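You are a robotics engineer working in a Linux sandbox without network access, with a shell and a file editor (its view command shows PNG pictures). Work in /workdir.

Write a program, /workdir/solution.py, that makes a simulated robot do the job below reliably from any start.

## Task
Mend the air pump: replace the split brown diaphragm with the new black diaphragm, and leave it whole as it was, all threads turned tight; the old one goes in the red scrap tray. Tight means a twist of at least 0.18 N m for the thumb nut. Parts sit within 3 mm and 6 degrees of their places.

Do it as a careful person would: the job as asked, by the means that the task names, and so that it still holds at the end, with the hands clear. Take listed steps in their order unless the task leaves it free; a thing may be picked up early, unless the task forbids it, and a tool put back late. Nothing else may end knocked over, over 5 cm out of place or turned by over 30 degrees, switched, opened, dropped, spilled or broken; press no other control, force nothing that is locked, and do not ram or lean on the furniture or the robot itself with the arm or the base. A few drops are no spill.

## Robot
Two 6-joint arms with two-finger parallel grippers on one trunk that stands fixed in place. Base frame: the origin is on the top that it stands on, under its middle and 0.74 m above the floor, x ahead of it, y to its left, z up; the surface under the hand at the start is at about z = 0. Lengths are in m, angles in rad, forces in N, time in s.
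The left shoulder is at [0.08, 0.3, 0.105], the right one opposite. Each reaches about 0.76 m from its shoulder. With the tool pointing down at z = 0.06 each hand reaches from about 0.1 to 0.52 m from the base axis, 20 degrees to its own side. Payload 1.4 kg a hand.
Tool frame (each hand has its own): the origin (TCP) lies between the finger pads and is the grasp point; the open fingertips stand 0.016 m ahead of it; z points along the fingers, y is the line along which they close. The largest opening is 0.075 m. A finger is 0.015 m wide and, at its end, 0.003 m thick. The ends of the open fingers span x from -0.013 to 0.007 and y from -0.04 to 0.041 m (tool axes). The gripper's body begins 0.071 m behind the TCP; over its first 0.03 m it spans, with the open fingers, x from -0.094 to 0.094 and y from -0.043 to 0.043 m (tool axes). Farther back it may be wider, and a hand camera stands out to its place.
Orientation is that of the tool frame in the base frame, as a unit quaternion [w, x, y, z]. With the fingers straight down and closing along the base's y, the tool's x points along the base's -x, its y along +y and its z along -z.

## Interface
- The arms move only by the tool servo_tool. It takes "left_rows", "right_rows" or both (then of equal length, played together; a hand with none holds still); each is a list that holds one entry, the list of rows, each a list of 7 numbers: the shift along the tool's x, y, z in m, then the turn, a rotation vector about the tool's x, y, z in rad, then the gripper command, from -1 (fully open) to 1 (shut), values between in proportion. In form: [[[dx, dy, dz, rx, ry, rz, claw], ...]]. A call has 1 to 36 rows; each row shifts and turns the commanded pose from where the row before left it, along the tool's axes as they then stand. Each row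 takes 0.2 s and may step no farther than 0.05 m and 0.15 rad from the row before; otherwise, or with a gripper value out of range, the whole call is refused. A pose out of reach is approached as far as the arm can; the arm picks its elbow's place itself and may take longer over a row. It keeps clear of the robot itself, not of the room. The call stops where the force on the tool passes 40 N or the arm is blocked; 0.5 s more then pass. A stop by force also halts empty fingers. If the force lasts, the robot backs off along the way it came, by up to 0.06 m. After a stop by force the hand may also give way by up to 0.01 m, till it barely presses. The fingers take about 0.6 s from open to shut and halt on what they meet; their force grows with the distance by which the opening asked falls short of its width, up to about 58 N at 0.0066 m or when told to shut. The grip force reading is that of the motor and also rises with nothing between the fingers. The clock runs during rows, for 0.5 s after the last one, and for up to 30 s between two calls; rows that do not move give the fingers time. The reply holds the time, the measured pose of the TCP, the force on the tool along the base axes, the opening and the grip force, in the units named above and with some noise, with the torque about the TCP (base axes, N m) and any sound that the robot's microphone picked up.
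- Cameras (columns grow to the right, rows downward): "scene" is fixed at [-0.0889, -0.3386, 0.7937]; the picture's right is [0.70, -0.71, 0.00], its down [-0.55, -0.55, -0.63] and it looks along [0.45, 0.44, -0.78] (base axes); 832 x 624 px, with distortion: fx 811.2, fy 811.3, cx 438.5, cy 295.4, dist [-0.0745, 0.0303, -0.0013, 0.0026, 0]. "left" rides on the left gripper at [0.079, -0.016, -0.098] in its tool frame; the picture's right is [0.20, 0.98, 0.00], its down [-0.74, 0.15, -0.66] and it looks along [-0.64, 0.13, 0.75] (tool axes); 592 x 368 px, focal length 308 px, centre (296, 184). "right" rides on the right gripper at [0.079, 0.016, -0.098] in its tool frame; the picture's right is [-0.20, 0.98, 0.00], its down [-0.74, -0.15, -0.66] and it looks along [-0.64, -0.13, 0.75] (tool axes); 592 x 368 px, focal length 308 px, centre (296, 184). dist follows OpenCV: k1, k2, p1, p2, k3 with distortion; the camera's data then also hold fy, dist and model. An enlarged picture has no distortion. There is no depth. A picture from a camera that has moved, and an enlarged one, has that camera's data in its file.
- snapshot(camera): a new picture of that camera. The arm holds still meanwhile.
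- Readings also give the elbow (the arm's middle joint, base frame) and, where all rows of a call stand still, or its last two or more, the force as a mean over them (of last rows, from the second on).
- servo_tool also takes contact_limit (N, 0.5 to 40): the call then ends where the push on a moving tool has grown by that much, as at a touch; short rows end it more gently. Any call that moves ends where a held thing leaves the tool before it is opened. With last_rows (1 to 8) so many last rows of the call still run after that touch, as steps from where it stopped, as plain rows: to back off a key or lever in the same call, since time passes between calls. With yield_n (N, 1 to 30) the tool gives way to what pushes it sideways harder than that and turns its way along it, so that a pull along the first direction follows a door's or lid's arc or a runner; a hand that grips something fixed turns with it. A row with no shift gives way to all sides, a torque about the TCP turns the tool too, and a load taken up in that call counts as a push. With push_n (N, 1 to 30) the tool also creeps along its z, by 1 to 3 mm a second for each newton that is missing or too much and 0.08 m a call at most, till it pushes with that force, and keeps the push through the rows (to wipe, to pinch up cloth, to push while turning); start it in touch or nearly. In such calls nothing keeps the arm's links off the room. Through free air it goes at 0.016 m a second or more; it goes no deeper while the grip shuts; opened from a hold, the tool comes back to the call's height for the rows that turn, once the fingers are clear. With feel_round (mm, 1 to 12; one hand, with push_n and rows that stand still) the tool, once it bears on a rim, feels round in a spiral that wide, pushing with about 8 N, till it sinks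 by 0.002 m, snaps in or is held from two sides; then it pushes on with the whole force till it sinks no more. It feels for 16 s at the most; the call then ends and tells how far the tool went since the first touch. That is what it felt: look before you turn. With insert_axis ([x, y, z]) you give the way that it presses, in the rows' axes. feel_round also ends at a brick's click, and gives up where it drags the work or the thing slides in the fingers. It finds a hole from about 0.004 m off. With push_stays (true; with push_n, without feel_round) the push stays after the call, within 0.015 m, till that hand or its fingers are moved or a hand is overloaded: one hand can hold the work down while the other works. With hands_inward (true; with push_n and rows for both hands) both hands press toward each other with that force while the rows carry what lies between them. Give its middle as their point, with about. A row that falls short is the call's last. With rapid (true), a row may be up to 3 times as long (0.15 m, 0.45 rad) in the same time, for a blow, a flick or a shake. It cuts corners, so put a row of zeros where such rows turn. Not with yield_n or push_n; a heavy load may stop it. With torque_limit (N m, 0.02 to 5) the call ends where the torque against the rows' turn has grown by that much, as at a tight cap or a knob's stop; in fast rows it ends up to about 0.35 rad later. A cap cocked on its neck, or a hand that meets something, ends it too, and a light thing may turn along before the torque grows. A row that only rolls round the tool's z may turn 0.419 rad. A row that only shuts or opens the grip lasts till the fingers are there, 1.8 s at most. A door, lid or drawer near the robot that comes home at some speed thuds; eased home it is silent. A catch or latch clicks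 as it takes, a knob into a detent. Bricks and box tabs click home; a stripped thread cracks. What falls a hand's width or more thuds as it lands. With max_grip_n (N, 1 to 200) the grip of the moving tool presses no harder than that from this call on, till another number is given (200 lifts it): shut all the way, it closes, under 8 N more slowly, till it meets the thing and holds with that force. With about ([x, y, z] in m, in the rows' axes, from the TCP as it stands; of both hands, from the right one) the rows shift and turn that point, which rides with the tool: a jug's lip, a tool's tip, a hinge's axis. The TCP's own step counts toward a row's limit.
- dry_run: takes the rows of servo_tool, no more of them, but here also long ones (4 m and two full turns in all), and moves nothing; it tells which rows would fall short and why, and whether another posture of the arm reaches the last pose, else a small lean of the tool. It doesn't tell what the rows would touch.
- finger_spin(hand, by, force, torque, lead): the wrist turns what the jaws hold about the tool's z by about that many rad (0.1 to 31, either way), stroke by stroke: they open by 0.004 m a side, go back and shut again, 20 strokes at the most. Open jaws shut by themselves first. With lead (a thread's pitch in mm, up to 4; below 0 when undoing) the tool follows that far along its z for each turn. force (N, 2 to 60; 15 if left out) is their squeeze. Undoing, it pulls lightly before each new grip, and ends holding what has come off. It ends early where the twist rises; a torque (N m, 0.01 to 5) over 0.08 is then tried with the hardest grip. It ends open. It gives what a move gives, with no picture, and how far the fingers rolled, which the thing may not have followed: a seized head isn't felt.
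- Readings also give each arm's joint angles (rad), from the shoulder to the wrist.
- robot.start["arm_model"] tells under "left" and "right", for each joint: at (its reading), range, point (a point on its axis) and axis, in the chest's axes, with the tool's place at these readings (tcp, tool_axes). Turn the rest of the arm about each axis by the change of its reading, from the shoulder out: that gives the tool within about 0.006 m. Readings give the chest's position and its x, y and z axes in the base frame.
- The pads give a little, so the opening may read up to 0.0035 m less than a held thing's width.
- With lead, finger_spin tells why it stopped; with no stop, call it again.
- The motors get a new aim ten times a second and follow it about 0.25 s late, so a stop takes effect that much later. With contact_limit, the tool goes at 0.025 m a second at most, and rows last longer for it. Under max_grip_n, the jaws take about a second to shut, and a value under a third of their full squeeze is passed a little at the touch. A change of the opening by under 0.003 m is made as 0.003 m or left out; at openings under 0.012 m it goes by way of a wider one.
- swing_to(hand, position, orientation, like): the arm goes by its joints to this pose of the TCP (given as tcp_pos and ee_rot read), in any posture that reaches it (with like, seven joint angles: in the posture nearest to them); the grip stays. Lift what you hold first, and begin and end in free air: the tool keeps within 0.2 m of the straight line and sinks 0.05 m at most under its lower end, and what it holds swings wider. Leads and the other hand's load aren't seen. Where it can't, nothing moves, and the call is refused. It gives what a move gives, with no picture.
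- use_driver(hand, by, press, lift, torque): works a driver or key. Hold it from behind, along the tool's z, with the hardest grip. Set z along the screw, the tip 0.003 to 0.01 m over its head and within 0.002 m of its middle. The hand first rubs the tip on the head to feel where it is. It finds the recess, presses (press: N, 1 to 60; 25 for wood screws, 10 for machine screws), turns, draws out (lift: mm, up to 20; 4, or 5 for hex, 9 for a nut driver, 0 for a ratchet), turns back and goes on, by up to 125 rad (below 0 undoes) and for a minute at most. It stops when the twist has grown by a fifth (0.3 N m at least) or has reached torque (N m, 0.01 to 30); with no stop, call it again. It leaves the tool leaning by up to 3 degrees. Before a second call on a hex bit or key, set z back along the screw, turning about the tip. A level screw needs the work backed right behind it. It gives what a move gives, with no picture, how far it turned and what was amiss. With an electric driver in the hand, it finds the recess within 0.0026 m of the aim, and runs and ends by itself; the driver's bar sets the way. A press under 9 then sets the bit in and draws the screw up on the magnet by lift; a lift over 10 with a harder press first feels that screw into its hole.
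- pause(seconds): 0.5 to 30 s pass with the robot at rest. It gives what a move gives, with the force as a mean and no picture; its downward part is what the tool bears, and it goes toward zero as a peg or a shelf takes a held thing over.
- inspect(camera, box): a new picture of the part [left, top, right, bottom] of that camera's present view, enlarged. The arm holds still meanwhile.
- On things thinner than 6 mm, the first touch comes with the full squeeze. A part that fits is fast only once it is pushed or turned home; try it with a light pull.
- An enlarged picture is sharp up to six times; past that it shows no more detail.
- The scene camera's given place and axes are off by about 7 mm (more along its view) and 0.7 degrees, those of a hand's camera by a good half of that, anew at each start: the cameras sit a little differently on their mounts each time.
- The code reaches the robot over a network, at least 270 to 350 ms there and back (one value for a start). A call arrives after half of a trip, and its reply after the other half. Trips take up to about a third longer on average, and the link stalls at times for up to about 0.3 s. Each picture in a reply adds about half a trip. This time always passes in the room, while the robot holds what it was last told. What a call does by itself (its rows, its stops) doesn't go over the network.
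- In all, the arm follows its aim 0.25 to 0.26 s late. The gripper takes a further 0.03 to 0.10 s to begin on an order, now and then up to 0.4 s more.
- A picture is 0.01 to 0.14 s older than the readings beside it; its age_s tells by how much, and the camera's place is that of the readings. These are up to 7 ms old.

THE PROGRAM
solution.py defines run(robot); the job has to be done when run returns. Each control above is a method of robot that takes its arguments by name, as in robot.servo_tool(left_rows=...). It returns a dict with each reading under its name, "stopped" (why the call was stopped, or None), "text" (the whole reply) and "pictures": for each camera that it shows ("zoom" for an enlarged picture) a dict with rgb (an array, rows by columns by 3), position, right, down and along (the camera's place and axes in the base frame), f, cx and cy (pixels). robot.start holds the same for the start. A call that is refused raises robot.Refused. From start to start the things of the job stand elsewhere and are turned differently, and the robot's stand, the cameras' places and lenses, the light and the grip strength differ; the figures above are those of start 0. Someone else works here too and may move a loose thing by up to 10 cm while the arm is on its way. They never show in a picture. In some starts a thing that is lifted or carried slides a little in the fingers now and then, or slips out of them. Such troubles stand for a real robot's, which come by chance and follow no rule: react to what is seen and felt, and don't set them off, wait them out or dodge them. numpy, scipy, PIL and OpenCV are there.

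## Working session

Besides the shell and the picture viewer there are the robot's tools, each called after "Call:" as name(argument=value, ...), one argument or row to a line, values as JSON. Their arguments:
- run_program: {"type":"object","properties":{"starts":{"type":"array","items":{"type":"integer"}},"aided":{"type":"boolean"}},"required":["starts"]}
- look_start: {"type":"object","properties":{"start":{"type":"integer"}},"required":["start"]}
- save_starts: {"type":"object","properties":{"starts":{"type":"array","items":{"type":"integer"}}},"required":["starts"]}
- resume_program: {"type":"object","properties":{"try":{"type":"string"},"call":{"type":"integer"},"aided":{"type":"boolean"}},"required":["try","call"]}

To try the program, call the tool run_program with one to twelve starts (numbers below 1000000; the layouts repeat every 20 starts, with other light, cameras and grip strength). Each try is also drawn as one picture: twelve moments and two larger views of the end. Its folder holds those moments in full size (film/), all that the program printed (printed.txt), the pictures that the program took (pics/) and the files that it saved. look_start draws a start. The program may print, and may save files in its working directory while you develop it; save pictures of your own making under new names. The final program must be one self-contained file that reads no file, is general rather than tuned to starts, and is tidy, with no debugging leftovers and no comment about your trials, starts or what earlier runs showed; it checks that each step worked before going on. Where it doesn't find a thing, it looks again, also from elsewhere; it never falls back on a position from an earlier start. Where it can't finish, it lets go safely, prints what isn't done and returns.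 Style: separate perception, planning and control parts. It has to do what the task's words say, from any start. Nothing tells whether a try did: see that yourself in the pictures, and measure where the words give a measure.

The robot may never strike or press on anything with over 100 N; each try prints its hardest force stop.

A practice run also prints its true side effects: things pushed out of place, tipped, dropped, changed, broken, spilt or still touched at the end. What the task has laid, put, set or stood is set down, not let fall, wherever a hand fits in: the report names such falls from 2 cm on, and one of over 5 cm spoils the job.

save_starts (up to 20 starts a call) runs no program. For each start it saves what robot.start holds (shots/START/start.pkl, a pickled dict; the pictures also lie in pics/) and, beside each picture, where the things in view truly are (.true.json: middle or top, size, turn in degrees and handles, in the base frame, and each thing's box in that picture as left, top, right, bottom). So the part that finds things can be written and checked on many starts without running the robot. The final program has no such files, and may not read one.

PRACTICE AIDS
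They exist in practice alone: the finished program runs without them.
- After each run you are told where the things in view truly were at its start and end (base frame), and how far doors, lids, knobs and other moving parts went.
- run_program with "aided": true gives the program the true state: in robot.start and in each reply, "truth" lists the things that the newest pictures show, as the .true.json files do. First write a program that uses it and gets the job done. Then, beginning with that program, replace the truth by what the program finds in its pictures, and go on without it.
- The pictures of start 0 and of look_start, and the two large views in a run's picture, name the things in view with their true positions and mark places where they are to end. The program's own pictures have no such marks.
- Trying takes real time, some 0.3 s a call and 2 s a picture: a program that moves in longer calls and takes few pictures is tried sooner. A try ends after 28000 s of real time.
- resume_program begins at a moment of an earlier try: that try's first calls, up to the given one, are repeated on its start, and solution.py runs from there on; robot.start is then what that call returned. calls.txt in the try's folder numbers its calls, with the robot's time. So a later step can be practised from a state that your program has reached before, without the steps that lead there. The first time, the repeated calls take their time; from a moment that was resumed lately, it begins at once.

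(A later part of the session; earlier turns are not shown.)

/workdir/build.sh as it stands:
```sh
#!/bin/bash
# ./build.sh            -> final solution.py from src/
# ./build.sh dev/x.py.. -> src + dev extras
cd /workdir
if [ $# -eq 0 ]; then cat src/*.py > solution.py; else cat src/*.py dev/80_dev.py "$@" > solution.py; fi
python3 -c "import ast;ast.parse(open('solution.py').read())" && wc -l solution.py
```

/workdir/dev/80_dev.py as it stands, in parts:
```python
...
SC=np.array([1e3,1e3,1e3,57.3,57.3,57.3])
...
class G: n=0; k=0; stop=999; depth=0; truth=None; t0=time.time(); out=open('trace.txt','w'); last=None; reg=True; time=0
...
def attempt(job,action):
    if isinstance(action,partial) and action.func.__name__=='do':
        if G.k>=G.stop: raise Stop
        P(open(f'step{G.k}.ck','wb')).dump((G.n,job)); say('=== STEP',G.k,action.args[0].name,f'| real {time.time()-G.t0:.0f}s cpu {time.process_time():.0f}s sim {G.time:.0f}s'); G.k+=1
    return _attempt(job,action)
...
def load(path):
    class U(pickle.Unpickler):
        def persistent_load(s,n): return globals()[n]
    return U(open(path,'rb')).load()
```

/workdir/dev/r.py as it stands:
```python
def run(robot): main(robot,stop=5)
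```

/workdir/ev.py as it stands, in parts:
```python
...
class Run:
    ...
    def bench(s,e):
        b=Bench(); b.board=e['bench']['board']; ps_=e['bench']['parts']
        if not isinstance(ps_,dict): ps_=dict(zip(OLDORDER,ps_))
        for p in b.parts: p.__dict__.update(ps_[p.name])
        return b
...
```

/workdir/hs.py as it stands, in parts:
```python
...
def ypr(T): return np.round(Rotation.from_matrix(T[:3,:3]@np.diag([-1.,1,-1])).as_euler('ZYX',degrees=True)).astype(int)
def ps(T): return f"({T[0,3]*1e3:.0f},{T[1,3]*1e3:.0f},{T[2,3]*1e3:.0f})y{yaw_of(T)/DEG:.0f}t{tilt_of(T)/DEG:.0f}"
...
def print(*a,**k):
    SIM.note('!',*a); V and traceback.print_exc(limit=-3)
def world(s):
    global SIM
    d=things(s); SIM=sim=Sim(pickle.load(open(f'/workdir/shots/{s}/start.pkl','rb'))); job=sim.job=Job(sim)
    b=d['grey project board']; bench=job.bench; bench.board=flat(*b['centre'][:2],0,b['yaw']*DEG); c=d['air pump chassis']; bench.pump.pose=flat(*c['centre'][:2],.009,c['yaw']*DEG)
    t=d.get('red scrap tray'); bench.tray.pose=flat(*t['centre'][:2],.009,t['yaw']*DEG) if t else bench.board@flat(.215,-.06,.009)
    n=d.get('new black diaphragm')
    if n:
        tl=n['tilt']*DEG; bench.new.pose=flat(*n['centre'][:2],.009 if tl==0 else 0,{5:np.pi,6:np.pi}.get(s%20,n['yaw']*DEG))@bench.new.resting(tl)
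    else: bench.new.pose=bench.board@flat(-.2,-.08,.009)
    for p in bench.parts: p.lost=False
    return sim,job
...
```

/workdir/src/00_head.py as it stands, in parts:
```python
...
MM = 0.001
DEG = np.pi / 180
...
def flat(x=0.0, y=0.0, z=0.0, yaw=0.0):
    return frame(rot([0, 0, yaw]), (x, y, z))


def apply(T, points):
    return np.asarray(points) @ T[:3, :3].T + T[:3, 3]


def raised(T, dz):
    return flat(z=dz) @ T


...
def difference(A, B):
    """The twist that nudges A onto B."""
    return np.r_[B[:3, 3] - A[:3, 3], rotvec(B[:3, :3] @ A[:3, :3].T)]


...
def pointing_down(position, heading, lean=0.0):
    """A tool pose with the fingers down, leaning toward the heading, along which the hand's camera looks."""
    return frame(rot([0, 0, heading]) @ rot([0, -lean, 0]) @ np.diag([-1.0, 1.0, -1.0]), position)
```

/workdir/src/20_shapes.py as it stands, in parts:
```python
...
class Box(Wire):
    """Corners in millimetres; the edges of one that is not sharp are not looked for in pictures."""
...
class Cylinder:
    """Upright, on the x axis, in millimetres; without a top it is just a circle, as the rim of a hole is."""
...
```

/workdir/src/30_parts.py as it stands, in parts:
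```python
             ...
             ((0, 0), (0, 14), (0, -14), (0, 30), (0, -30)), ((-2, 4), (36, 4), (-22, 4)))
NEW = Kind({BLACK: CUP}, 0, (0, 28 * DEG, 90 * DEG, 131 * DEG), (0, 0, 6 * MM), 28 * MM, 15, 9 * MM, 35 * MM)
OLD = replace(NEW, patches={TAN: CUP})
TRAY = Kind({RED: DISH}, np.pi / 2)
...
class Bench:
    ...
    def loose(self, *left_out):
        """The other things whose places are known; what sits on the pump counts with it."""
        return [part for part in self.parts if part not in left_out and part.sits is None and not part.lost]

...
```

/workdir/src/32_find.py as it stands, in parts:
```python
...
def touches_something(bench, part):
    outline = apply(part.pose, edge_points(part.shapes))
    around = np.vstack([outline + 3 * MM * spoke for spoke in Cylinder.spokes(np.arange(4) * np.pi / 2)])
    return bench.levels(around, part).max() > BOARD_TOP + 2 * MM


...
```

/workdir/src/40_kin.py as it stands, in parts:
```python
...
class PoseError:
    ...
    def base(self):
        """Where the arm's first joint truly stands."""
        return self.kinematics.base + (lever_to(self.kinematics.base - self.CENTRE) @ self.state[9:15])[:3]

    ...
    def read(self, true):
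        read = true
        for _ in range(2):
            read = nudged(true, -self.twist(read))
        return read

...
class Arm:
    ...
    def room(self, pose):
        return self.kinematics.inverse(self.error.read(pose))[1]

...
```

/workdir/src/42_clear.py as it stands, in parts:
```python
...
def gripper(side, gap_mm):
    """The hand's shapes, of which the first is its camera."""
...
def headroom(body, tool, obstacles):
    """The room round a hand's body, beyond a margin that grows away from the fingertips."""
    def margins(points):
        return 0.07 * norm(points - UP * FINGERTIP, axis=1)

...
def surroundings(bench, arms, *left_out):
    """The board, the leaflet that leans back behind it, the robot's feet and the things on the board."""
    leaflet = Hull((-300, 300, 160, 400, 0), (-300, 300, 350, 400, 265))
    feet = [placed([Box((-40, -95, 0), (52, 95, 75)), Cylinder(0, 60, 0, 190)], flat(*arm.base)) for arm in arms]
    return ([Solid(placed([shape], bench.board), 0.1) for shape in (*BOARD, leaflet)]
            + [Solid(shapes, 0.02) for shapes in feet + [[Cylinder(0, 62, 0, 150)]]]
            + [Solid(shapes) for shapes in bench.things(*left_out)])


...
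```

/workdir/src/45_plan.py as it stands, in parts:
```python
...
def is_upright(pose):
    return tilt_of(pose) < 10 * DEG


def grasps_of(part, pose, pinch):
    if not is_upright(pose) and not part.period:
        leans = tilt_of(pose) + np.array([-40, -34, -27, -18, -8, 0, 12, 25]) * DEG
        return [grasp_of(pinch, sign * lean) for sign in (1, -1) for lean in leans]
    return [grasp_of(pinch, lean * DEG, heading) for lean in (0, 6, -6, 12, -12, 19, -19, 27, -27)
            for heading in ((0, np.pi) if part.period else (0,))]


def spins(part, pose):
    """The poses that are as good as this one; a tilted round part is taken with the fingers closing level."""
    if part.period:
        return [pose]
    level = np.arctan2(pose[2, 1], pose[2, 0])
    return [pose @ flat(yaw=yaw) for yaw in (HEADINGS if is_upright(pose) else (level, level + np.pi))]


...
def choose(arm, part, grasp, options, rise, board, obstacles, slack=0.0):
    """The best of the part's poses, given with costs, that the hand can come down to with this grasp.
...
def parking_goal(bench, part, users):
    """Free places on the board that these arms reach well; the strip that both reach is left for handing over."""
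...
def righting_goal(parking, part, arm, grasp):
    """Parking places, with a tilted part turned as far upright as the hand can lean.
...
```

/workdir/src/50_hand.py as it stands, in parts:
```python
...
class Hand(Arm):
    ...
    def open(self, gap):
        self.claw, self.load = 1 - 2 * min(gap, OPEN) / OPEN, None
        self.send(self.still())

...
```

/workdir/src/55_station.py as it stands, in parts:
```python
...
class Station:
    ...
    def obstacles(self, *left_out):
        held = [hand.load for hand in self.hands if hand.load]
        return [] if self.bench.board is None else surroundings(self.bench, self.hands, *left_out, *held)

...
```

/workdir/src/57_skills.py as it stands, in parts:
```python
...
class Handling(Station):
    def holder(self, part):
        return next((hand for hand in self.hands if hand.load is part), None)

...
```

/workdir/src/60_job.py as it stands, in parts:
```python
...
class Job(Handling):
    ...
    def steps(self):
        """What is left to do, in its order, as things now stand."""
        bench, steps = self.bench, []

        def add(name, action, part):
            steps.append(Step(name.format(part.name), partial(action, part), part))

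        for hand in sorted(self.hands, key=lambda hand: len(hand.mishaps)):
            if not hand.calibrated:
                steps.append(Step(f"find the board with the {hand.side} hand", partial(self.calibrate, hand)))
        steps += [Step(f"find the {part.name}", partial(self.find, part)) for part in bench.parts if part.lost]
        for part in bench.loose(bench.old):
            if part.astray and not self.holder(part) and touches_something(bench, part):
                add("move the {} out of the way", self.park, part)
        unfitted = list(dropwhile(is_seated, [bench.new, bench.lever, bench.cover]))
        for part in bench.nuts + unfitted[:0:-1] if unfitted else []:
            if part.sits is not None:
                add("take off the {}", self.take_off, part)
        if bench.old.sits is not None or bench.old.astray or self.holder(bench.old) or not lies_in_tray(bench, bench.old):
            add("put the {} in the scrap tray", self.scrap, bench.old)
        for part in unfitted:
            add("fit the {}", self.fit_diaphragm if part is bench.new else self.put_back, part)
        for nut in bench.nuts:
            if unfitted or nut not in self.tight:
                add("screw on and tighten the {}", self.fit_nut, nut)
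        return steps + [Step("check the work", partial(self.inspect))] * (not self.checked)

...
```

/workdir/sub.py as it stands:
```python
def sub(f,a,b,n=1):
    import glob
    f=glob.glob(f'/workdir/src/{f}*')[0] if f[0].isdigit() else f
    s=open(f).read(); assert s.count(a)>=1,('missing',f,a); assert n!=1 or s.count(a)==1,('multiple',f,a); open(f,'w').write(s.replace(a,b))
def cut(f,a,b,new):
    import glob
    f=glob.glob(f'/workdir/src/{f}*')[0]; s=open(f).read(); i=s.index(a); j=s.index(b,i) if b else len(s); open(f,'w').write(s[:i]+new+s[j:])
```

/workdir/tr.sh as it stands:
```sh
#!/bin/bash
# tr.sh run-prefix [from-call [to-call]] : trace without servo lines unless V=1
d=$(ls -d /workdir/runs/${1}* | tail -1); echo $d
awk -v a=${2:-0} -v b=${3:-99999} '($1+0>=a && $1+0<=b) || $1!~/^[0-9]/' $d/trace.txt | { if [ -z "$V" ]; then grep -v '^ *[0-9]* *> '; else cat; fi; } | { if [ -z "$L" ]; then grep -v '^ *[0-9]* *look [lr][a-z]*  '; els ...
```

```bash
cd /workdir && python3 - <<'EOF'
from sub import *
sub('42','''[Box((-40, -95, 0), (52, 95, 75)), Cylinder(0, 60, 0, 190)]''','''[Box((-42, -110, 0), (42, 110, 50)), Cylinder(0, 59, 0, 170)]''')
sub('hs.py','{5:np.pi,6:np.pi}','{5:np.pi,6:np.pi,13:-176*DEG,11:-167*DEG}')
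sub('hs.py',"; V and traceback.print_exc(limit=-3)","")
EOF
cat > t64.py <<'EOF'
import sys; exec(open('hs.py').read()); print=_print
sim,job=world(13); b=job.bench; p=b.new; h=job.hands[0]; obs=job.obstacles(p); body=gripper('left',44)
print(ps(p.pose), apply(p.pose,p.kind.pinch))
for yo in (-30,-15,0,15,30):
  for lean in (-45,-40,-34,-27,-20,-10,0):
    c=apply(p.pose,p.kind.pinch); T=pointing_down(c,(4+yo)*DEG,lean*DEG)@flat(z=-9*MM)
    print(yo,lean,'room',[round(h.room(raised(T,z)),2) for z in(0,.03,.05)],'head',[round(headroom(body,raised(T,z),obs)*1e3) for z in(0,.03,.05)],end=' | ' if lean in(-45,-34,-20) else '\n')
EOF
python3 t64.py
```

```text
(144,306,18)y4t131 [0.14 0.31 0.01]
-30 -45 room [np.float64(0.2), np.float64(0.07), np.float64(-0.01)] head [-14, 0, 2] | -30 -40 room [np.float64(0.23), np.float64(0.1), np.float64(0.01)] head [-12, -6, 2]
-30 -34 room [np.float64(0.27), np.float64(0.13), np.float64(0.04)] head [-25, -12, 1] | -30 -27 room [np.float64(0.3), np.float64(0.16), np.float64(0.07)] head [-39, -21, -5]
-30 -20 room [np.float64(0.33), np.float64(0.19), np.float64(0.09)] head [-46, -24, -10] | -30 -10 room [np.float64(0.36), np.float64(0.21), np.float64(0.12)] head [-58, -33, -16]
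-30 0 room [np.float64(0.33), np.float64(0.23), np.float64(0.15)] head [-58, -42, -22]
-15 -45 room [np.float64(0.19), np.float64(0.06), np.float64(-0.02)] head [-14, 6, 8] | -15 -40 room [np.float64(0.22), np.float64(0.09), np.float64(0.0)] head [-5, -3, 8]
-15 -34 room [np.float64(0.26), np.float64(0.12), np.float64(0.03)] head [-19, -10, 4] | -15 -27 room [np.float64(0.3), np.float64(0.15), np.float64(0.06)] head [-34, -18, -1]
-15 -20 room [np.float64(0.33), np.float64(0.18), np.float64(0.09)] head [-45, -22, -8] | -15 -10 room [np.float64(0.36), np.float64(0.22), np.float64(0.13)] head [-57, -32, -16]
-15 0 room [np.float64(0.34), np.float64(0.24), np.float64(0.16)] head [-56, -42, -22]
0 -45 room [np.float64(0.18), np.float64(0.06), np.float64(-0.03)] head [-14, 10, 14] | 0 -40 room [np.float64(0.21), np.float64(0.08), np.float64(-0.0)] head [-3, -2, 11]
0 -34 room [np.float64(0.25), np.float64(0.12), np.float64(0.03)] head [-16, -9, 4] | 0 -27 room [np.float64(0.29), np.float64(0.15), np.float64(0.06)] head [-31, -17, 0]
0 -20 room [np.float64(0.33), np.float64(0.18), np.float64(0.09)] head [-45, -22, -7] | 0 -10 room [np.float64(0.37), np.float64(0.22), np.float64(0.13)] head [-57, -31, -15]
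0 0 room [np.float64(0.34), np.float64(0.24), np.float64(0.16)] head [-66, -42, -22]
15 -45 room [np.float64(0.19), np.float64(0.06), np.float64(-0.02)] head [-14, 8, 8] | 15 -40 room [np.float64(0.22), np.float64(0.09), np.float64(0.0)] head [-3, 0, 8]
15 -34 room [np.float64(0.26), np.float64(0.12), np.float64(0.03)] head [-13, -7, 4] | 15 -27 room [np.float64(0.3), np.float64(0.15), np.float64(0.06)] head [-27, -15, 0]
15 -20 room [np.float64(0.33), np.float64(0.18), np.float64(0.09)] head [-39, -24, -6] | 15 -10 room [np.float64(0.36), np.float64(0.22), np.float64(0.13)] head [-47, -31, -14]
15 0 room [np.float64(0.34), np.float64(0.24), np.float64(0.16)] head [-45, -42, -22]
30 -45 room [np.float64(0.2), np.float64(0.07), np.float64(-0.01)] head [-14, 2, 2] | 30 -40 room [np.float64(0.23), np.float64(0.1), np.float64(0.01)] head [-3, 0, 2]
30 -34 room [np.float64(0.27), np.float64(0.13), np.float64(0.04)] head [-9, -6, 3] | 30 -27 room [np.float64(0.3), np.float64(0.16), np.float64(0.07)] head [-19, -13, 0]
30 -20 room [np.float64(0.33), np.float64(0.19), np.float64(0.09)] head [-26, -19, -5] | 30 -10 room [np.float64(0.36), np.float64(0.21), np.float64(0.12)] head [-29, -27, -13]
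30 0 room [np.float64(0.33), np.float64(0.23), np.float64(0.15)] head [-28, -26, -22]
```

```bash
cd /workdir && python3 - <<'EOF'
from sub import *
sub('30','''28 * MM, 15, 9 * MM, 35 * MM)
''','''28 * MM, 15, 9 * MM, 35 * MM,
           spares=((0, 2), (0, -1)))
''')
sub('45','[-40, -34, -27, -18, -8, 0, 12, 25]','[-43, -39, -34, -27, -18, -8, 0, 12, 25]')
EOF
python3 hs.py -v 13 | grep -v "^==" | cut -c1-150 | sed -n 10,22p;  python3 hs.py -v 5 | grep -v "^==" | cut -c1-150 | sed -n 9,20p; python3 hs.py -v 11 | grep -v "^==" | cut -c1-150 | sed -n 10,18p
```

```text
120 down old diaphragm (239,-111,16)y42t0 [42  0  0]
127 ! Trouble: no hand can move the new diaphragm.
128 ! Trouble: no hand can move the new diaphragm.
128 ! Trouble: no hand can move the new diaphragm.
128 ! Trouble: no hand can move the new diaphragm.
128 ! Trouble: no hand can move the new diaphragm.
128 ! Trouble: no hand can move the new diaphragm.
128 ! Trouble: no hand can move the new diaphragm.
128 ! Trouble: no hand can move the new diaphragm.
128 ! Trouble: no hand can move the new diaphragm.
128 ! Trouble: no hand can move the new diaphragm.
13 FAIL fit the new diaphragm 15s picks 2 10 ['! Trouble: no hand can move the new diaphragm.', '! Trouble: no hand can move the new diaphragm.']
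94 hold r [37.  0. 34.] [-26  14  65]
120 down old diaphragm (260,-115,16)y0t0 [  0 -20   0]
127 pick new diaphragm l (163,250,6)y-0t26 [ 0 25  0]
137 down new diaphragm (238,190,12)y-150t11 [-150   40    0]
150 pick new diaphragm l (238,190,9)y30t0 [30  0  0]
160 engage new diaphragm l [-33   0   0]
174 pick lever l (265,340,9)y30t0 [30  0  0]
185 engage lever l [-33   0   0]
197 pick cover l (430,280,9)y-90t0 [-90  -6   0]
208 engage cover l [-33  -6   0]
222 pick thumb nut 1 l (292,250,9)y-90t0 [-90   0   0]
233 engage thumb nut 1 l [-33   0   0]
118 down old diaphragm (315,-331,16)y-59t0 [-59   0   0]
125 pick new diaphragm l (190,50,18)y-167t131 [13 -8  0]
137 down new diaphragm (283,124,23)y-119t83 [-119   40    0]
149 pick new diaphragm l (283,124,23)y-15t90 [61 43  0]
159 down new diaphragm (311,124,11)y1t7 [  1 -40   0]
166 pick new diaphragm r (311,124,11)y16t7 [ 16 -12   2]
177 engage new diaphragm r [-32 -19   0]
191 pick lever r (457,-354,9)y-149t0 [31  0  0]
202 engage lever r [118   0   0]
```

```bash
cd /workdir && cat > t64.py <<'EOF'
import sys; exec(open('hs.py').read()); print=_print
sim,job=world(13); b=job.bench; p=b.new; h=job.hands[0]; obs=job.obstacles(p); body=gripper('left',44)
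for pinch in ((0,0,.002),(0,0,-.001),(0.003,0,-.001),(-0.003,0,-.001)):
  for g in grasps_of(p,p.pose,np.array(pinch)):
    for sp in spins(p,p.pose):
        T=sp@inv(g)
        if T[2,2]<-.6 and T[0,2]<-.5 and h.room(T)>0: print(pinch,ypr(T),'room',[round(float(h.room(raised(T,z))),2) for z in(0,.03,.05)],'head',[round(headroom(body,raised(T,z),obs)*1e3) for z in(0,.015,.03,.05)],[round(headroom(body,T,[o])*1e3) for o in obs[:5]])
EOF
python3 t64.py
```

```text
(no output)
```

```bash
cd /workdir && python3 - <<'EOF'
from sub import *
sub('45','[-43, -39, -34, -27, -18, -8, 0, 12, 25]','[-42, -35, -27, -18, -8, 0, 12, 25, 35, 42]')
EOF
python3 t64.py; python3 hs.py -v 13 | grep -v "^==" | cut -c1-150 | sed -n 10,20p
```

```text
(0, 0, 0.002) [ 4 35  0] room [0.23, 0.1, 0.01] head [-10, -10, -3, 8] [3, 7, -10, 7, 7]
(0, 0, 0.002) [ 4 42  0] room [0.19, 0.06, -0.02] head [-5, 4, 6, 15] [-5, 4, 4, 4, 4]
(0, 0, -0.001) [ 4 35  0] room [0.22, 0.09, 0.0] head [-8, -8, -1, 11] [4, 9, -8, 9, 9]
(0, 0, -0.001) [ 4 42  0] room [0.17, 0.05, -0.03] head [-3, 4, 8, 17] [-3, 6, 6, 6, 6]
(0.003, 0, -0.001) [ 4 35  0] room [0.21, 0.08, -0.01] head [-10, -10, -2, 11] [7, 11, -10, 11, 11]
(0.003, 0, -0.001) [ 4 42  0] room [0.17, 0.04, -0.04] head [-1, 2, 6, 16] [-1, 8, 6, 8, 8]
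(-0.003, 0, -0.001) [ 4 35  0] room [0.23, 0.1, 0.01] head [-6, -6, -3, 10] [2, 7, -6, 7, 7]
(-0.003, 0, -0.001) [ 4 42  0] room [0.18, 0.06, -0.03] head [-5, 7, 10, 17] [-5, 4, 4, 4, 4]
120 down old diaphragm (239,-111,16)y42t0 [42  0  0]
127 ! Trouble: no hand can move the new diaphragm.
128 ! Trouble: no hand can move the new diaphragm.
128 ! Trouble: no hand can move the new diaphragm.
128 ! Trouble: no hand can move the new diaphragm.
128 ! Trouble: no hand can move the new diaphragm.
128 ! Trouble: no hand can move the new diaphragm.
128 ! Trouble: no hand can move the new diaphragm.
128 ! Trouble: no hand can move the new diaphragm.
128 ! Trouble: no hand can move the new diaphragm.
128 ! Trouble: no hand can move the new diaphragm.
```

```bash
cd /workdir && python3 - <<'EOF'
from sub import *
sub('45','[-42, -35, -27, -18, -8, 0, 12, 25, 35, 42]','[-42, -35, -27, -18, -8, 0, 12, 25, 35, 38, 41]')
sub('42','return 0.07 * norm(points','return 0.05 * norm(points')
EOF
python3 t64.py; python3 hs.py -v 13 | grep -v "^==" | cut -c1-150 | sed -n 10,20p
```

```text
(0, 0, 0.002) [ 4 35  0] room [0.23, 0.1, 0.01] head [-8, -8, -1, 11] [4, 8, -8, 8, 8]
(0, 0, 0.002) [ 4 38  0] room [0.21, 0.08, -0.0] head [-1, -1, 2, 13] [3, 8, -1, 8, 8]
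(0, 0, 0.002) [ 4 41  0] room [0.19, 0.07, -0.02] head [0, 5, 6, 17] [0, 8, 6, 8, 8]
(0, 0, -0.001) [ 4 35  0] room [0.22, 0.09, 0.0] head [-5, -5, 2, 13] [5, 9, -5, 9, 9]
(0, 0, -0.001) [ 4 38  0] room [0.2, 0.07, -0.01] head [2, 1, 4, 15] [5, 9, 2, 9, 9]
(0, 0, -0.001) [ 4 41  0] room [0.18, 0.05, -0.03] head [2, 6, 8, 19] [2, 10, 8, 10, 10]
(0.003, 0, -0.001) [ 4 35  0] room [0.21, 0.08, -0.01] head [-7, -7, 1, 14] [7, 12, -7, 12, 12]
(0.003, 0, -0.001) [ 4 38  0] room [0.19, 0.06, -0.02] head [0, -2, 5, 17] [7, 12, 0, 12, 12]
(0.003, 0, -0.001) [ 4 41  0] room [0.17, 0.05, -0.04] head [4, 3, 7, 18] [4, 12, 7, 12, 12]
(-0.003, 0, -0.001) [ 4 35  0] room [0.23, 0.1, 0.01] head [-3, -3, -1, 13] [3, 7, -3, 7, 7]
(-0.003, 0, -0.001) [ 4 38  0] room [0.21, 0.08, -0.01] head [3, 3, 3, 16] [3, 7, 3, 7, 7]
(-0.003, 0, -0.001) [ 4 41  0] room [0.19, 0.06, -0.02] head [0, 9, 10, 18] [0, 7, 7, 7, 7]
120 down old diaphragm (239,-111,16)y42t0 [42  0  0]
127 ! Trouble: no hand can move the new diaphragm.
128 ! Trouble: no hand can move the new diaphragm.
128 ! Trouble: no hand can move the new diaphragm.
128 ! Trouble: no hand can move the new diaphragm.
128 ! Trouble: no hand can move the new diaphragm.
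128 ! Trouble: no hand can move the new diaphragm.
128 ! Trouble: no hand can move the new diaphragm.
128 ! Trouble: no hand can move the new diaphragm.
128 ! Trouble: no hand can move the new diaphragm.
128 ! Trouble: no hand can move the new diaphragm.
```

```bash
cd /workdir && cat > t64.py <<'EOF'
import sys; exec(open('hs.py').read()); print=_print
sim,job=world(13); b=job.bench; p=b.new; h=job.hands[0]; obs=job.obstacles(p); body=gripper('left',44)
goal=parking_goal(b,p,[h])
for pinch in ((0,0,.002),(0,0,-.001)):
  for g in grasps_of(p,p.pose,np.array(pinch)):
    pick=choose(h,p,g,[(0,s) for s in spins(p,p.pose)],.03,b.board,obs)
    if pick:
        gl=righting_goal(goal,p,h,g); pl=choose(h,p,g,gl.options,gl.rise,b.board,obs); print(pinch,ypr(pick.tool),len(gl.options),pl and (ps(pl.pose),ypr(pl.tool)))
print(p.kind.spares)
EOF
python3 t64.py; grep -n "def plan_transfer" -A8 src/45_plan.py | head -12
```

```text
(0, 0, -0.001) [ 4 38  0] 480 ('(261,224,27)y-123t129', array([57, 40,  0]))
(0, 0, -0.001) [ 4 41  0] 480 ('(261,224,28)y-123t132', array([57, 40,  0]))
((0, 2), (0, -1))
194:def plan_transfer(arms, part, pinch, goal_for, bench, obstacles, current):
195-    """The hand and the grasp that serve best for taking a part and bringing it to its goal, if any do."""
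196-    pose, best = bench.pose_of(part), None
197-    rise = 0.03 if part.sits is None else max(0.03, part.kind.rise)
198-    picks = [(arm, grasp, choose(arm, part, grasp, [(0.4 * (arm is not current), spun) for spun in spins(part, pose)],
199-                                 rise, bench.board, obstacles)) for arm in arms for grasp in grasps_of(part, pose, pinch)]
200-    for arm, grasp, pick in sorted((entry for entry in picks if entry[2]), key=lambda entry: entry[2].cost):
201-        if best and pick.cost > best.cost:
202-            break
```

```bash
cd /workdir && python3 - <<'EOF'
from sub import *
sub('60','''        for part in bench.loose(bench.old):
            if part.astray and not self.holder(part) and touches_something(bench, part):
                add("move the {} out of the way", self.park, part)
''','''        for part in bench.loose(bench.old, bench.pump, bench.tray, *(hand.load for hand in self.hands)):
            if not is_upright(part.pose) or part.astray and touches_something(bench, part):
                add("stand the {} in a free place", self.park, part)
''')
EOF
for l in 13 11 5; do python3 hs.py -v $l | grep -v "^==" | cut -c1-150 | grep -E "new|!|ok|FAIL"; done
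```

```text
4 pick new diaphragm l (144,306,18)y-176t131 [ 4 38  0]
16 down new diaphragm (261,224,27)y-123t129 [57 40  0]
28 pick new diaphragm r (261,224,27)y-123t131 [ 57 -35   0]
40 down new diaphragm (352,-142,21)y-63t56 [-63  40   0]
54 pick new diaphragm l (352,-142,23)y-126t90 [-63 -42   0]
65 down new diaphragm (315,191,11)y57t8 [57 40  0]
83 strokes left 200 lean 0
105 strokes left 200 lean 0
193 pick new diaphragm l (315,191,11)y-123t8 [-123    2    0]
204 engage new diaphragm l [-112   -6    0]
13 ok 53s picks 10 
4 pick new diaphragm r (190,50,18)y-167t131 [13 -8  0]
15 down new diaphragm (428,-294,23)y-89t83 [-89  40   0]
27 pick new diaphragm r (428,-294,23)y-152t90 [-89 -42   0]
37 down new diaphragm (428,-294,11)y-89t8 [-89  40   0]
54 strokes right 200 lean 0
76 strokes right 200 lean 0
164 pick new diaphragm r (428,-294,11)y-89t8 [-89  -8   0]
174 engage new diaphragm r [-62   0   0]
11 ok 44s picks 9 
4 pick new diaphragm l (163,250,6)y-0t26 [ 0 25  0]
16 down new diaphragm (292,250,12)y90t11 [90 40  0]
39 strokes left 200 lean 0
62 strokes left 180 lean 8
151 pick new diaphragm l (292,250,9)y-90t0 [-90   0   0]
161 engage new diaphragm l [-33   0   0]
5 ok 29s picks 8 
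```

```bash
cd /workdir && python3 - <<'EOF'
from sub import *
sub('dev/80_dev.py',"if G.k>=G.stop: raise Stop","if (G.stop in action.args[0].name if isinstance(G.stop,str) else G.k>=G.stop): raise Stop")
EOF
echo "def run(robot): main(robot,stop='take off')" > dev/r.py && ./build.sh dev/r.py
```

```text
2582 solution.py
```

Call:
run_program(
  starts=[25,26,31,33],
  aided=true,
)

```text
start 25: the program ran to its end; ended at 150 s after 66 calls; force stops 0; side effects: none; picture: runs/047_start25/film.png
truly, at the start (base frame, m): air pump chassis middle [0.351, 0.107, 0.043], turned -33.0 degrees; air pump cover middle [0.351, 0.107, 0.049], turned -33.0 degrees; new black diaphragm middle [0.163, 0.25, 0.018], turned 80.0 degrees; thumb nut middle [0.295, 0.143, 0.075], turned -33.0 degrees; thumb nut middle [0.406, 0.071, 0.075], turned -33.0 degrees; scrap top [0.26, -0.115, 0.013], turned -90.0 degrees; grey project board middle [0.32, 0.1, 0.005], turned -90.0 degrees; red scrap tray middle [0.26, -0.115, 0.02], turned -90.0 degrees; air pump leaflet middle [0.584, 0.097, 0.133], turned -89.0 degrees; orange towel middle [0.389, 0.569, 0.022], its own corners [[0.479, 0.58, 0.003], [0.396, 0.669, 0.003], [0.305, 0.68, 0.022], [0.308, 0.441, 0.005]], 30% lying open; cream laundry basket middle [0.54, -0.635, 0.045], turned 90.0 degrees; teal t-shirt middle [0.544, -0.658, 0.046], its own corners (two of the hem, then the upper outer ends) [[0.662, -0.655, 0.007], [0.533, -0.676, 0.005], [0.63, -0.528, 0.006], [0.622, -0.722, 0.005]], the middle of its top edge [0.428, -0.627, 0.007], 13% lying open
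truly, at the end (base frame, m): air pump chassis middle [0.351, 0.107, 0.043], turned -33.0 degrees; air pump cover middle [0.351, 0.107, 0.049], turned -33.0 degrees; new black diaphragm middle [0.239, 0.218, 0.022], turned -46.0 degrees; thumb nut middle [0.295, 0.143, 0.075], turned -33.0 degrees; thumb nut middle [0.406, 0.071, 0.075], turned -33.0 degrees; scrap top [0.26, -0.115, 0.013], turned -90.0 degrees; orange towel middle [0.389, 0.569, 0.022], its own corners [[0.479, 0.58, 0.003], [0.396, 0.669, 0.003], [0.305, 0.68, 0.022], [0.308, 0.441, 0.005]], 30% lying open; folded teal t-shirt middle [0.129, -0.669, 0.029], turned -89.0 degrees; folded teal t-shirt middle [0.146, -0.664, 0.009], turned -91.0 degrees; red scrap tray middle [0.26, -0.115, 0.02], turned -90.0 degrees; cream laundry basket middle [0.54, -0.635, 0.045], turned 90.0 degrees; teal t-shirt middle [0.544, -0.658, 0.046], its own corners (two of the hem, then the upper outer ends) [[0.662, -0.655, 0.007], [0.533, -0.676, 0.005], [0.63, -0.528, 0.006], [0.622, -0.722, 0.005]], the middle of its top edge [0.428, -0.627, 0.007], 13% lying open; grey project board middle [0.32, 0.1, 0.005], turned -90.0 degrees

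start 26: the program ran to its end; ended at 142 s after 65 calls; force stops 0; side effects: none; picture: runs/047_start26/film.png
truly, at the start (base frame, m): air pump chassis middle [0.356, 0.062, 0.043], turned -89.0 degrees; air pump cover middle [0.356, 0.062, 0.049], turned -89.0 degrees; new black diaphragm middle [0.209, 0.207, 0.018], turned 157.0 degrees; thumb nut middle [0.355, 0.128, 0.075], turned -89.0 degrees; thumb nut middle [0.357, -0.004, 0.075], turned -89.0 degrees; scrap top [0.308, -0.109, 0.013], turned 62.0 degrees; red scrap tray middle [0.308, -0.109, 0.02], turned 62.0 degrees; orange towel middle [0.439, 0.519, 0.022], its own corners [[0.529, 0.53, 0.003], [0.446, 0.619, 0.003], [0.355, 0.63, 0.022], [0.358, 0.391, 0.005]], 30% lying open; grey project board middle [0.361, 0.041, 0.005], turned -91.0 degrees; air pump leaflet middle [0.645, 0.021, 0.133], turned -89.0 degrees; cream laundry basket middle [0.59, -0.685, 0.045], turned 90.0 degrees
truly, at the end (base frame, m): air pump chassis middle [0.356, 0.062, 0.043], turned -89.0 degrees; air pump cover middle [0.356, 0.062, 0.049], turned -89.0 degrees; new black diaphragm middle [0.284, 0.194, 0.022], turned -167.0 degrees; thumb nut middle [0.355, 0.128, 0.075], turned -89.0 degrees; thumb nut middle [0.357, -0.004, 0.075], turned -89.0 degrees; scrap top [0.308, -0.109, 0.013], turned 62.0 degrees; orange towel middle [0.439, 0.519, 0.022], its own corners [[0.529, 0.53, 0.003], [0.446, 0.619, 0.003], [0.355, 0.63, 0.022], [0.358, 0.391, 0.005]], 30% lying open; folded teal t-shirt middle [0.179, -0.719, 0.029], turned -89.0 degrees; folded teal t-shirt middle [0.196, -0.714, 0.009], turned -91.0 degrees; red scrap tray middle [0.308, -0.109, 0.02], turned 62.0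 degrees

start 31: the program ran to its end; ended at 593 s after 249 calls; force stops 0; side effects: none; picture: runs/047_start31/film.png
truly, at the start (base frame, m): air pump chassis middle [0.327, -0.166, 0.043], turned -62.0 degrees; air pump cover middle [0.327, -0.166, 0.049], turned -62.0 degrees; thumb nut middle [0.296, -0.108, 0.075], turned -62.0 degrees; thumb nut middle [0.358, -0.224, 0.075], turned -62.0 degrees; orange towel middle [0.439, 0.369, 0.022], its own corners [[0.529, 0.38, 0.003], [0.446, 0.469, 0.003], [0.355, 0.48, 0.022], [0.358, 0.241, 0.005]], 30% lying open; red scrap tray middle [0.315, -0.331, 0.02], turned -89.0 degrees; grey project board middle [0.37, -0.115, 0.005], turned -89.0 degrees; air pump leaflet middle [0.642, -0.058, 0.133], turned -91.0 degrees
truly, at the end (base frame, m): air pump chassis middle [0.327, -0.166, 0.043], turned -62.0 degrees; air pump cover middle [0.327, -0.166, 0.049], turned -62.0 degrees; new black diaphragm middle [0.428, -0.272, 0.019], turned 171.0 degrees; thumb nut middle [0.296, -0.108, 0.075], turned -62.0 degrees; thumb nut middle [0.358, -0.224, 0.075], turned -62.0 degrees; red scrap tray middle [0.315, -0.331, 0.02], turned -89.0 degrees; orange towel middle [0.439, 0.369, 0.022], its own corners [[0.529, 0.38, 0.003], [0.446, 0.469, 0.003], [0.355, 0.48, 0.022], [0.358, 0.241, 0.005]], 30% lying open; grey project board middle [0.371, -0.115, 0.005], turned -89.0 degrees; folded teal t-shirt middle [0.179, -0.869, 0.029], turned -89.0 degrees; folded teal t-shirt middle [0.196, -0.864, 0.009], turned -91.0 degrees

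start 33: the program ran to its end; ended at 114 s after 49 calls; force stops 0; side effects: none; picture: runs/047_start33/film.png
truly, at the start (base frame, m): air pump chassis middle [0.232, 0.058, 0.043], turned -112.0 degrees; air pump cover middle [0.232, 0.058, 0.049], turned -112.0 degrees; new black diaphragm middle [0.144, 0.306, 0.01], turned -122.0 degrees; thumb nut middle [0.256, 0.119, 0.075], turned -112.0 degrees; thumb nut middle [0.207, -0.003, 0.075], turned -112.0 degrees; scrap top [0.239, -0.111, 0.013], turned -93.0 degrees; grey project board middle [0.31, 0.101, 0.005], turned -93.0 degrees; air pump leaflet middle [0.585, 0.1, 0.133], turned -90.0 degrees; red scrap tray middle [0.239, -0.111, 0.02], turned -93.0 degrees; orange towel middle [0.389, 0.569, 0.022], its own corners [[0.479, 0.58, 0.003], [0.396, 0.669, 0.003], [0.305, 0.68, 0.022], [0.308, 0.441, 0.005]], 30% lying open; cream laundry basket middle [0.54, -0.635, 0.045], turned 90.0 degrees; teal t-shirt middle [0.544, -0.658, 0.046], its own corners (two of the hem, then the upper outer ends) [[0.662, -0.655, 0.007], [0.533, -0.676, 0.005], [0.63, -0.528, 0.006], [0.622, -0.722, 0.005]], the middle of its top edge [0.428, -0.627, 0.007], 13% lying open
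truly, at the end (base frame, m): air pump chassis middle [0.232, 0.058, 0.043], turned -112.0 degrees; air pump cover middle [0.232, 0.058, 0.049], turned -112.0 degrees; new black diaphragm middle [0.144, 0.306, 0.01], turned -122.0 degrees; thumb nut middle [0.256, 0.119, 0.075], turned -112.0 degrees; thumb nut middle [0.207, -0.003, 0.075], turned -112.0 degrees; scrap top [0.239, -0.111, 0.013], turned -93.0 degrees; orange towel middle [0.389, 0.569, 0.022], its own corners [[0.479, 0.58, 0.003], [0.396, 0.669, 0.003], [0.305, 0.68, 0.022], [0.308, 0.441, 0.005]], 30% lying open; folded teal t-shirt middle [0.129, -0.669, 0.029], turned -89.0 degrees; folded teal t-shirt middle [0.146, -0.664, 0.009], turned -91.0 degrees; red scrap tray middle [0.239, -0.111, 0.02], turned -93.0 degrees; cream laundry basket middle [0.54, -0.635, 0.045], turned 90.0 degrees; grey project board middle [0.31, 0.101, 0.005], turned -93.0 degrees; teal t-shirt middle [0.544, -0.658, 0.046], its own corners (two of the hem, then the upper outer ends) [[0.662, -0.655, 0.007], [0.533, -0.676, 0.005], [0.63, -0.528, 0.006], [0.622, -0.722, 0.005]], the middle of its top edge [0.428, -0.627, 0.007], 13% lying open
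```

```bash
cd /workdir && ./tr.sh 047_start25 46 | grep -v leads | cut -c1-150; ./tr.sh 047_start31 45 150 | grep -v leads | cut -c1-150; ./tr.sh 047_start33 38 | grep -v leads | cut -c1-150 | head -20
```

```text
/workdir/runs/047_start25
  46 confirm new diaphragm L0.89 S0.64 n62 v1.00 (164.8,259.8,6.6) y-179.8 t26.6 d [0.5 -0.4 0.1]
  48 confirm new diaphragm L0.91 S0.72 n75 v1.00 (164.7,259.8,6.6) y-179.4 t26.6 d [-0.1 0. 0.4]
  51 confirm new diaphragm L0.60 S0.72 n81 v1.00 (164.6,259.7,6.6) y-178.5 t26.6 d [-0.1 -0.1 0.9]
  55 held new diaphragm gap15.5 [-4. 0.1 17.9] L0.97 S0.65 n59 [-0. -0. 0.8 0.1] | slip L0.97 S0.66 n61 [-0. -0. 0.8 0.1]
  55 reach_for left -> reach c2.1 (234.1,231.6,9.0) y-119.1 t0.0 tool[-120.7 38.7 -0.5] 
  55 set_down left reach c2.1 (234.1,231.6,9.0) y-119.1 t0.0 tool[-120.7 38.7 -0.5] 0.025
  57 held new diaphragm gap15.5 [-4. 0.1 17.9] L0.94 S0.73 n67 [-0. 0. 0.8 0.5] | slip L0.94 S0.73 n68 [-0. -0. 0.8 0.7]
  64 confirm new diaphragm L0.86 S0.86 n86 v1.00 (235.6,229.7,9.0) y-119.1 t0.0 d [1.5 -1.9 0.]
  66 === END UNDONE take off the thumb nut 1 real 165s cpu 16s sim 150s
/workdir/runs/047_start31
  50 search new diaphragm -> None 
  50 search new diaphragm -> None [1.8s]
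  50 examine new diaphragm [352. -175. 23.]
  56 search new diaphragm -> None 
  56 search new diaphragm -> None 
  56 examine new diaphragm [286. -272. 23.]
  62 search new diaphragm -> None [1.8s]
  62 search new diaphragm -> None [1.7s]
  62 examine new diaphragm [185. 56. 12.]
  68 search new diaphragm -> None 
  68 search new diaphragm -> L0.81 S0.67 n277 v1.00 (190.1,55.5,18.3) y15.3 t132.4 [1.8s]
  68 === STEP 5 stand the new diaphragm in a free place | real 179s cpu 37s sim 146s
  68 park new diaphragm
  68 plan_transfer new diaphragm right -> transfer right c18.4 reach c1.5 (190.1,55.5,18.3) y-165.9 t132.4 tool[14.1 -8. 0.] [7.3s]
  68 pick new diaphragm transfer right c18.4 reach c1.5 (190.1,55.5,18.3) y-165.9 t132.4 tool[14.1 -8. 0.]
  68 approach right new diaphragm (184.6,54.2,23.1) y-165.9 t172.0
  71 confirm new diaphragm L0.82 S0.60 n59 v1.00 (189.8,55.5,18.3) y16.0 t132.4 d [-0.3 -0.1 0.7]
  73 confirm new diaphragm L0.76 S0.57 n66 v1.00 (190.0,55.5,18.3) y16.3 t132.4 d [0.1 0.1 0.3]
  75 confirm new diaphragm L0.69 S0.52 n56 v1.00 (190.4,55.4,18.3) y16.3 t132.4 d [0.4 -0.1 0.]
  79 held new diaphragm gap15.6 [-6.2 0.1 3.2] L0.70 S0.43 n37 [0.1 -0.1 0.5 0.5] | slip L0.73 S0.55 n46 [0. -0.1 0.3 1.3]
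  79 reach_for right -> reach c16.8 (409.7,-297.7,22.8) y-90.6 t83.2 tool[-91.9 40. -1.4] 
  79 set_down right reach c16.8 (409.7,-297.7,22.8) y-90.6 t83.2 tool[-91.9 40. -1.4] 0.025
  84 held new diaphragm gap15.6 [-6.1 -0.1 3.7] L0.80 S0.48 n41 [0. -0. -0.2 0.5] | slip L0.80 S0.49 n41 [0. -0. -0.2 0.8]
  92 examine new diaphragm [413. -280. 21.]
  98 search new diaphragm -> L0.84 S0.68 n281 v1.00 (411.3,-285.4,27.3) y-93.8 t131.8 [2.0s]
  98 === STEP 6 stand the new diaphragm in a free place | real 270s cpu 54s sim 217s
  98 park new diaphragm
  98 plan_transfer new diaphragm right -> transfer right c14.5 reach c2.2 (411.3,-285.4,27.3) y87.8 t131.8 tool[-92.2 -35. 0.] [11.5s]
  98 pick new diaphragm transfer right c14.5 reach c2.2 (411.3,-285.4,27.3) y87.8 t131.8 tool[-92.2 -35. 0.]
  98 approach right new diaphragm (411.7,-275.8,30.6) y87.8 t145.0
 100 confirm new diaphragm L0.61 S0.53 n50 v1.00 (411.6,-285.4,27.3) y-93.9 t131.8 d [0.3 -0. -0.1]
 102 confirm new diaphragm L0.65 S0.52 n69 v1.00 (411.6,-285.1,27.3) y-93.4 t131.8 d [0. 0.3 0.4]
 106 confirm new diaphragm L0.64 S0.59 n81 v1.00 (411.5,-284.9,27.3) y-92.8 t131.8 d [-0.1 0.2 0.6]
 110 held new diaphragm gap15.6 [-4.9 0.1 9.6] L0.79 S0.58 n53 [0.2 -0.1 0.8 0.6] | slip L0.79 S0.60 n54 [0. -0.1 1. 1.1]
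 110 reach_for right -> reach c12.2 (409.7,-297.7,20.5) y-90.6 t56.0 tool[-91.4 40. -0.8] 
 110 set_down right reach c12.2 (409.7,-297.7,20.5) y-90.6 t56.0 tool[-91.4 40. -0.8] 0.025
 112 held new diaphragm gap15.6 [-4.9 0.1 9.6] L0.96 S0.58 n53 [0.2 -0.1 0.8 0.8] | slip L0.96 S0.58 n53 [0. -0.2 0.9 1.4]
 118 examine new diaphragm [411. -275. 23.]
 124 search new diaphragm -> None [1.9s]
 124 search new diaphragm -> L0.82 S0.71 n295 v1.00 (410.2,-278.3,27.5) y-101.4 t131.7 
 124 === STEP 7 stand the new diaphragm in a free place | real 359s cpu 76s sim 286s
 124 park new diaphragm
 124 plan_transfer new diaphragm right -> transfer right c14.6 reach c2.3 (410.2,-278.3,27.5) y87.8 t131.7 tool[-92.2 -35. -0.] [9.5s]
 124 pick new diaphragm transfer right c14.6 reach c2.3 (410.2,-278.3,27.5) y87.8 t131.7 tool[-92.2 -35. -0.]
 124 approach right new diaphragm (410.6,-268.7,30.9) y87.8 t145.0
 126 confirm new diaphragm L0.64 S0.42 n40 v1.00 (410.7,-278.2,27.5) y-101.3 t131.7 d [0.5 0.1 0.]
 128 confirm new diaphragm L0.67 S0.56 n72 v1.00 (410.7,-277.8,27.5) y-100.8 t131.7 d [-0. 0.4 0.5]
 130 confirm new diaphragm L0.62 S0.57 n77 v1.00 (410.7,-277.5,27.5) y-100.1 t131.7 d [-0. 0.3 0.7]
 135 held new diaphragm gap15.6 [-5.2 0.1 8.5] L0.78 S0.56 n51 [0.2 -0.2 1.4 0.6] | slip L0.79 S0.56 n51 [0. -0.2 1.6 1.1]
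 135 reach_for right -> reach c12.2 (409.7,-297.7,20.5) y-90.6 t55.9 tool[-91.9 40. -1.] 
 135 set_down right reach c12.2 (409.7,-297.7,20.5) y-90.6 t55.9 tool[-91.9 40. -1.] 0.025
 137 held new diaphragm gap15.6 [-5.2 0.1 8.5] L0.96 S0.56 n51 [0.2 -0.2 1.3 0.7] | slip L0.96 S0.60 n54 [0. -0.1 1.4 1.5]
 143 examine new diaphragm [410. -272. 21.]
 149 search new diaphragm -> None [1.0s]
 149 search new diaphragm -> L0.82 S0.44 n167 v1.00 (408.1,-272.4,23.8) y-133.6 t151.7 
 149 === STEP 8 stand the new diaphragm in a free place | real 448s cpu 94s sim 356s
 149 park new diaphragm
 149 plan_transfer new diaphragm right -> transfer right c21.1 reach c0.6 (408.1,-272.4,23.8) y-137.9 t151.7 tool[42.1 8. -0.] [2.6s]
 149 pick new diaphragm transfer right c21.1 reach c0.6 (408.1,-272.4,23.8) y-137.9 t151.7 tool[42.1 8. -0.]
 149 approach right new diaphragm (411.1,-269.6,27.5) y-137.9 t172.0
/workdir/runs/047_start33
  40 search new diaphragm -> None 
  40 search new diaphragm -> None 
  40 examine new diaphragm [140. 303. 14.]
  48 search new diaphragm -> L0.86 S0.71 n233 v1.00 (145.8,302.3,18.0) y3.8 t132.2 [1.8s]
  48 === STEP 5 stand the new diaphragm in a free place | real 114s cpu 19s sim 102s
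  48 park new diaphragm
  48 plan_transfer new diaphragm left -> None 
  48 plan_transfer new diaphragm left -> None 
  48 plan_transfer new diaphragm left -> None 
  48 !!! Trouble: no hand can move the new diaphragm.
  48 === STEP 6 stand the new diaphragm in a free place | real 115s cpu 19s sim 102s
  48 make_safe 
  48 park new diaphragm
  48 plan_transfer new diaphragm left -> None 
  48 plan_transfer new diaphragm left -> None 
  48 plan_transfer new diaphragm left -> None 
  48 !!! Trouble: no hand can move the new diaphragm.
  48 === STEP 7 stand the new diaphragm in a free place | real 115s cpu 19s sim 102s
  48 make_safe 
```

```bash
cd /workdir && cat > t64.py <<'EOF'
from ev import *
ROBOT=None
n,job=load('runs/047_start33/step5.ck'); b=job.bench; p=b.new; h=job.hands[0]; obs=job.obstacles(p); body=gripper('left',44)
print(h.base*1e3,h.error.base()*1e3,ps(b.board),h.error.state)
for pinch in ((0,0,.002),(0,0,-.001)):
  for g in grasps_of(p,p.pose,np.array(pinch)):
    for sp in spins(p,p.pose):
        T=sp@inv(g)
        if T[2,2]<-.6 and T[0,2]<-.5 and h.room(T)>0: print(pinch,ypr(T),'room',[round(float(h.room(raised(T,z))),2) for z in(0,.03,.05)],'head',[round(headroom(body,raised(T,z),obs)*1e3) for z in(0,.015,.03,.05)],[round(headroom(body,T,[o])*1e3) for o in obs[:5]],difference(T,h.error.read(T))*SC)
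EOF
python3 t64.py
```

```text
Traceback (most recent call last):
  File "/workdir/t64.py", line 3, in <module>
    n,job=load('runs/047_start33/step5.ck'); b=job.bench; p=b.new; h=job.hands[0]; obs=job.obstacles(p); body=gripper('left',44)
          ~~~~^^^^^^^^^^^^^^^^^^^^^^^^^^^^^
  File "<string>", line 2581, in load
  File "<string>", line 2580, in persistent_load
KeyError: 'ROBOT'
```

```bash
cd /workdir && echo "ROBOT=None" >> ev.py && python3 t64.py
```

```text
[ 70.64 296.15   0.  ] [ 70.64 296.15  65.73] (309.3,102.8,0.0) y-91.2 t0.0 [-0.02 -0.01  0.02  0.05 -0.01 -0.   -0.02 -0.04 -0.05  0.01 -0.    0.    0.   -0.01  0.01  0.   -0.   -0.   -0.   -0.    0.  ]
(0, 0, 0.002) [ 1.4 35.   0. ] room [0.28, 0.15, 0.06] head [-17, -14, -6, 7] [3, 7, -17, 7, 7] [ 4.15  3.86 -9.9   0.41 -2.8  -1.46]
(0, 0, 0.002) [ 1.4 38.   0. ] room [0.26, 0.13, 0.04] head [-10, -10, -2, 8] [2, 7, -10, 7, 7] [  3.47   3.84 -10.61   0.41  -2.76  -1.49]
(0, 0, 0.002) [ 1.4 41.   0. ] room [0.25, 0.12, 0.03] head [-3, -3, 1, 8] [0, 7, -3, 7, 7] [  2.75   3.82 -11.26   0.4   -2.72  -1.52]
(0, 0, -0.001) [ 1.4 35.   0. ] room [0.27, 0.14, 0.05] head [-14, -12, -3, 10] [4, 9, -14, 9, 9] [ 4.17  3.82 -9.89  0.41 -2.81 -1.46]
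(0, 0, -0.001) [ 1.4 38.   0. ] room [0.25, 0.12, 0.03] head [-7, -7, 0, 10] [4, 9, -7, 9, 9] [  3.48   3.79 -10.59   0.41  -2.77  -1.49]
(0, 0, -0.001) [ 1.4 41.   0. ] room [0.23, 0.1, 0.02] head [0, -1, 3, 10] [2, 9, 0, 9, 9] [  2.77   3.77 -11.25   0.4   -2.73  -1.52]
```

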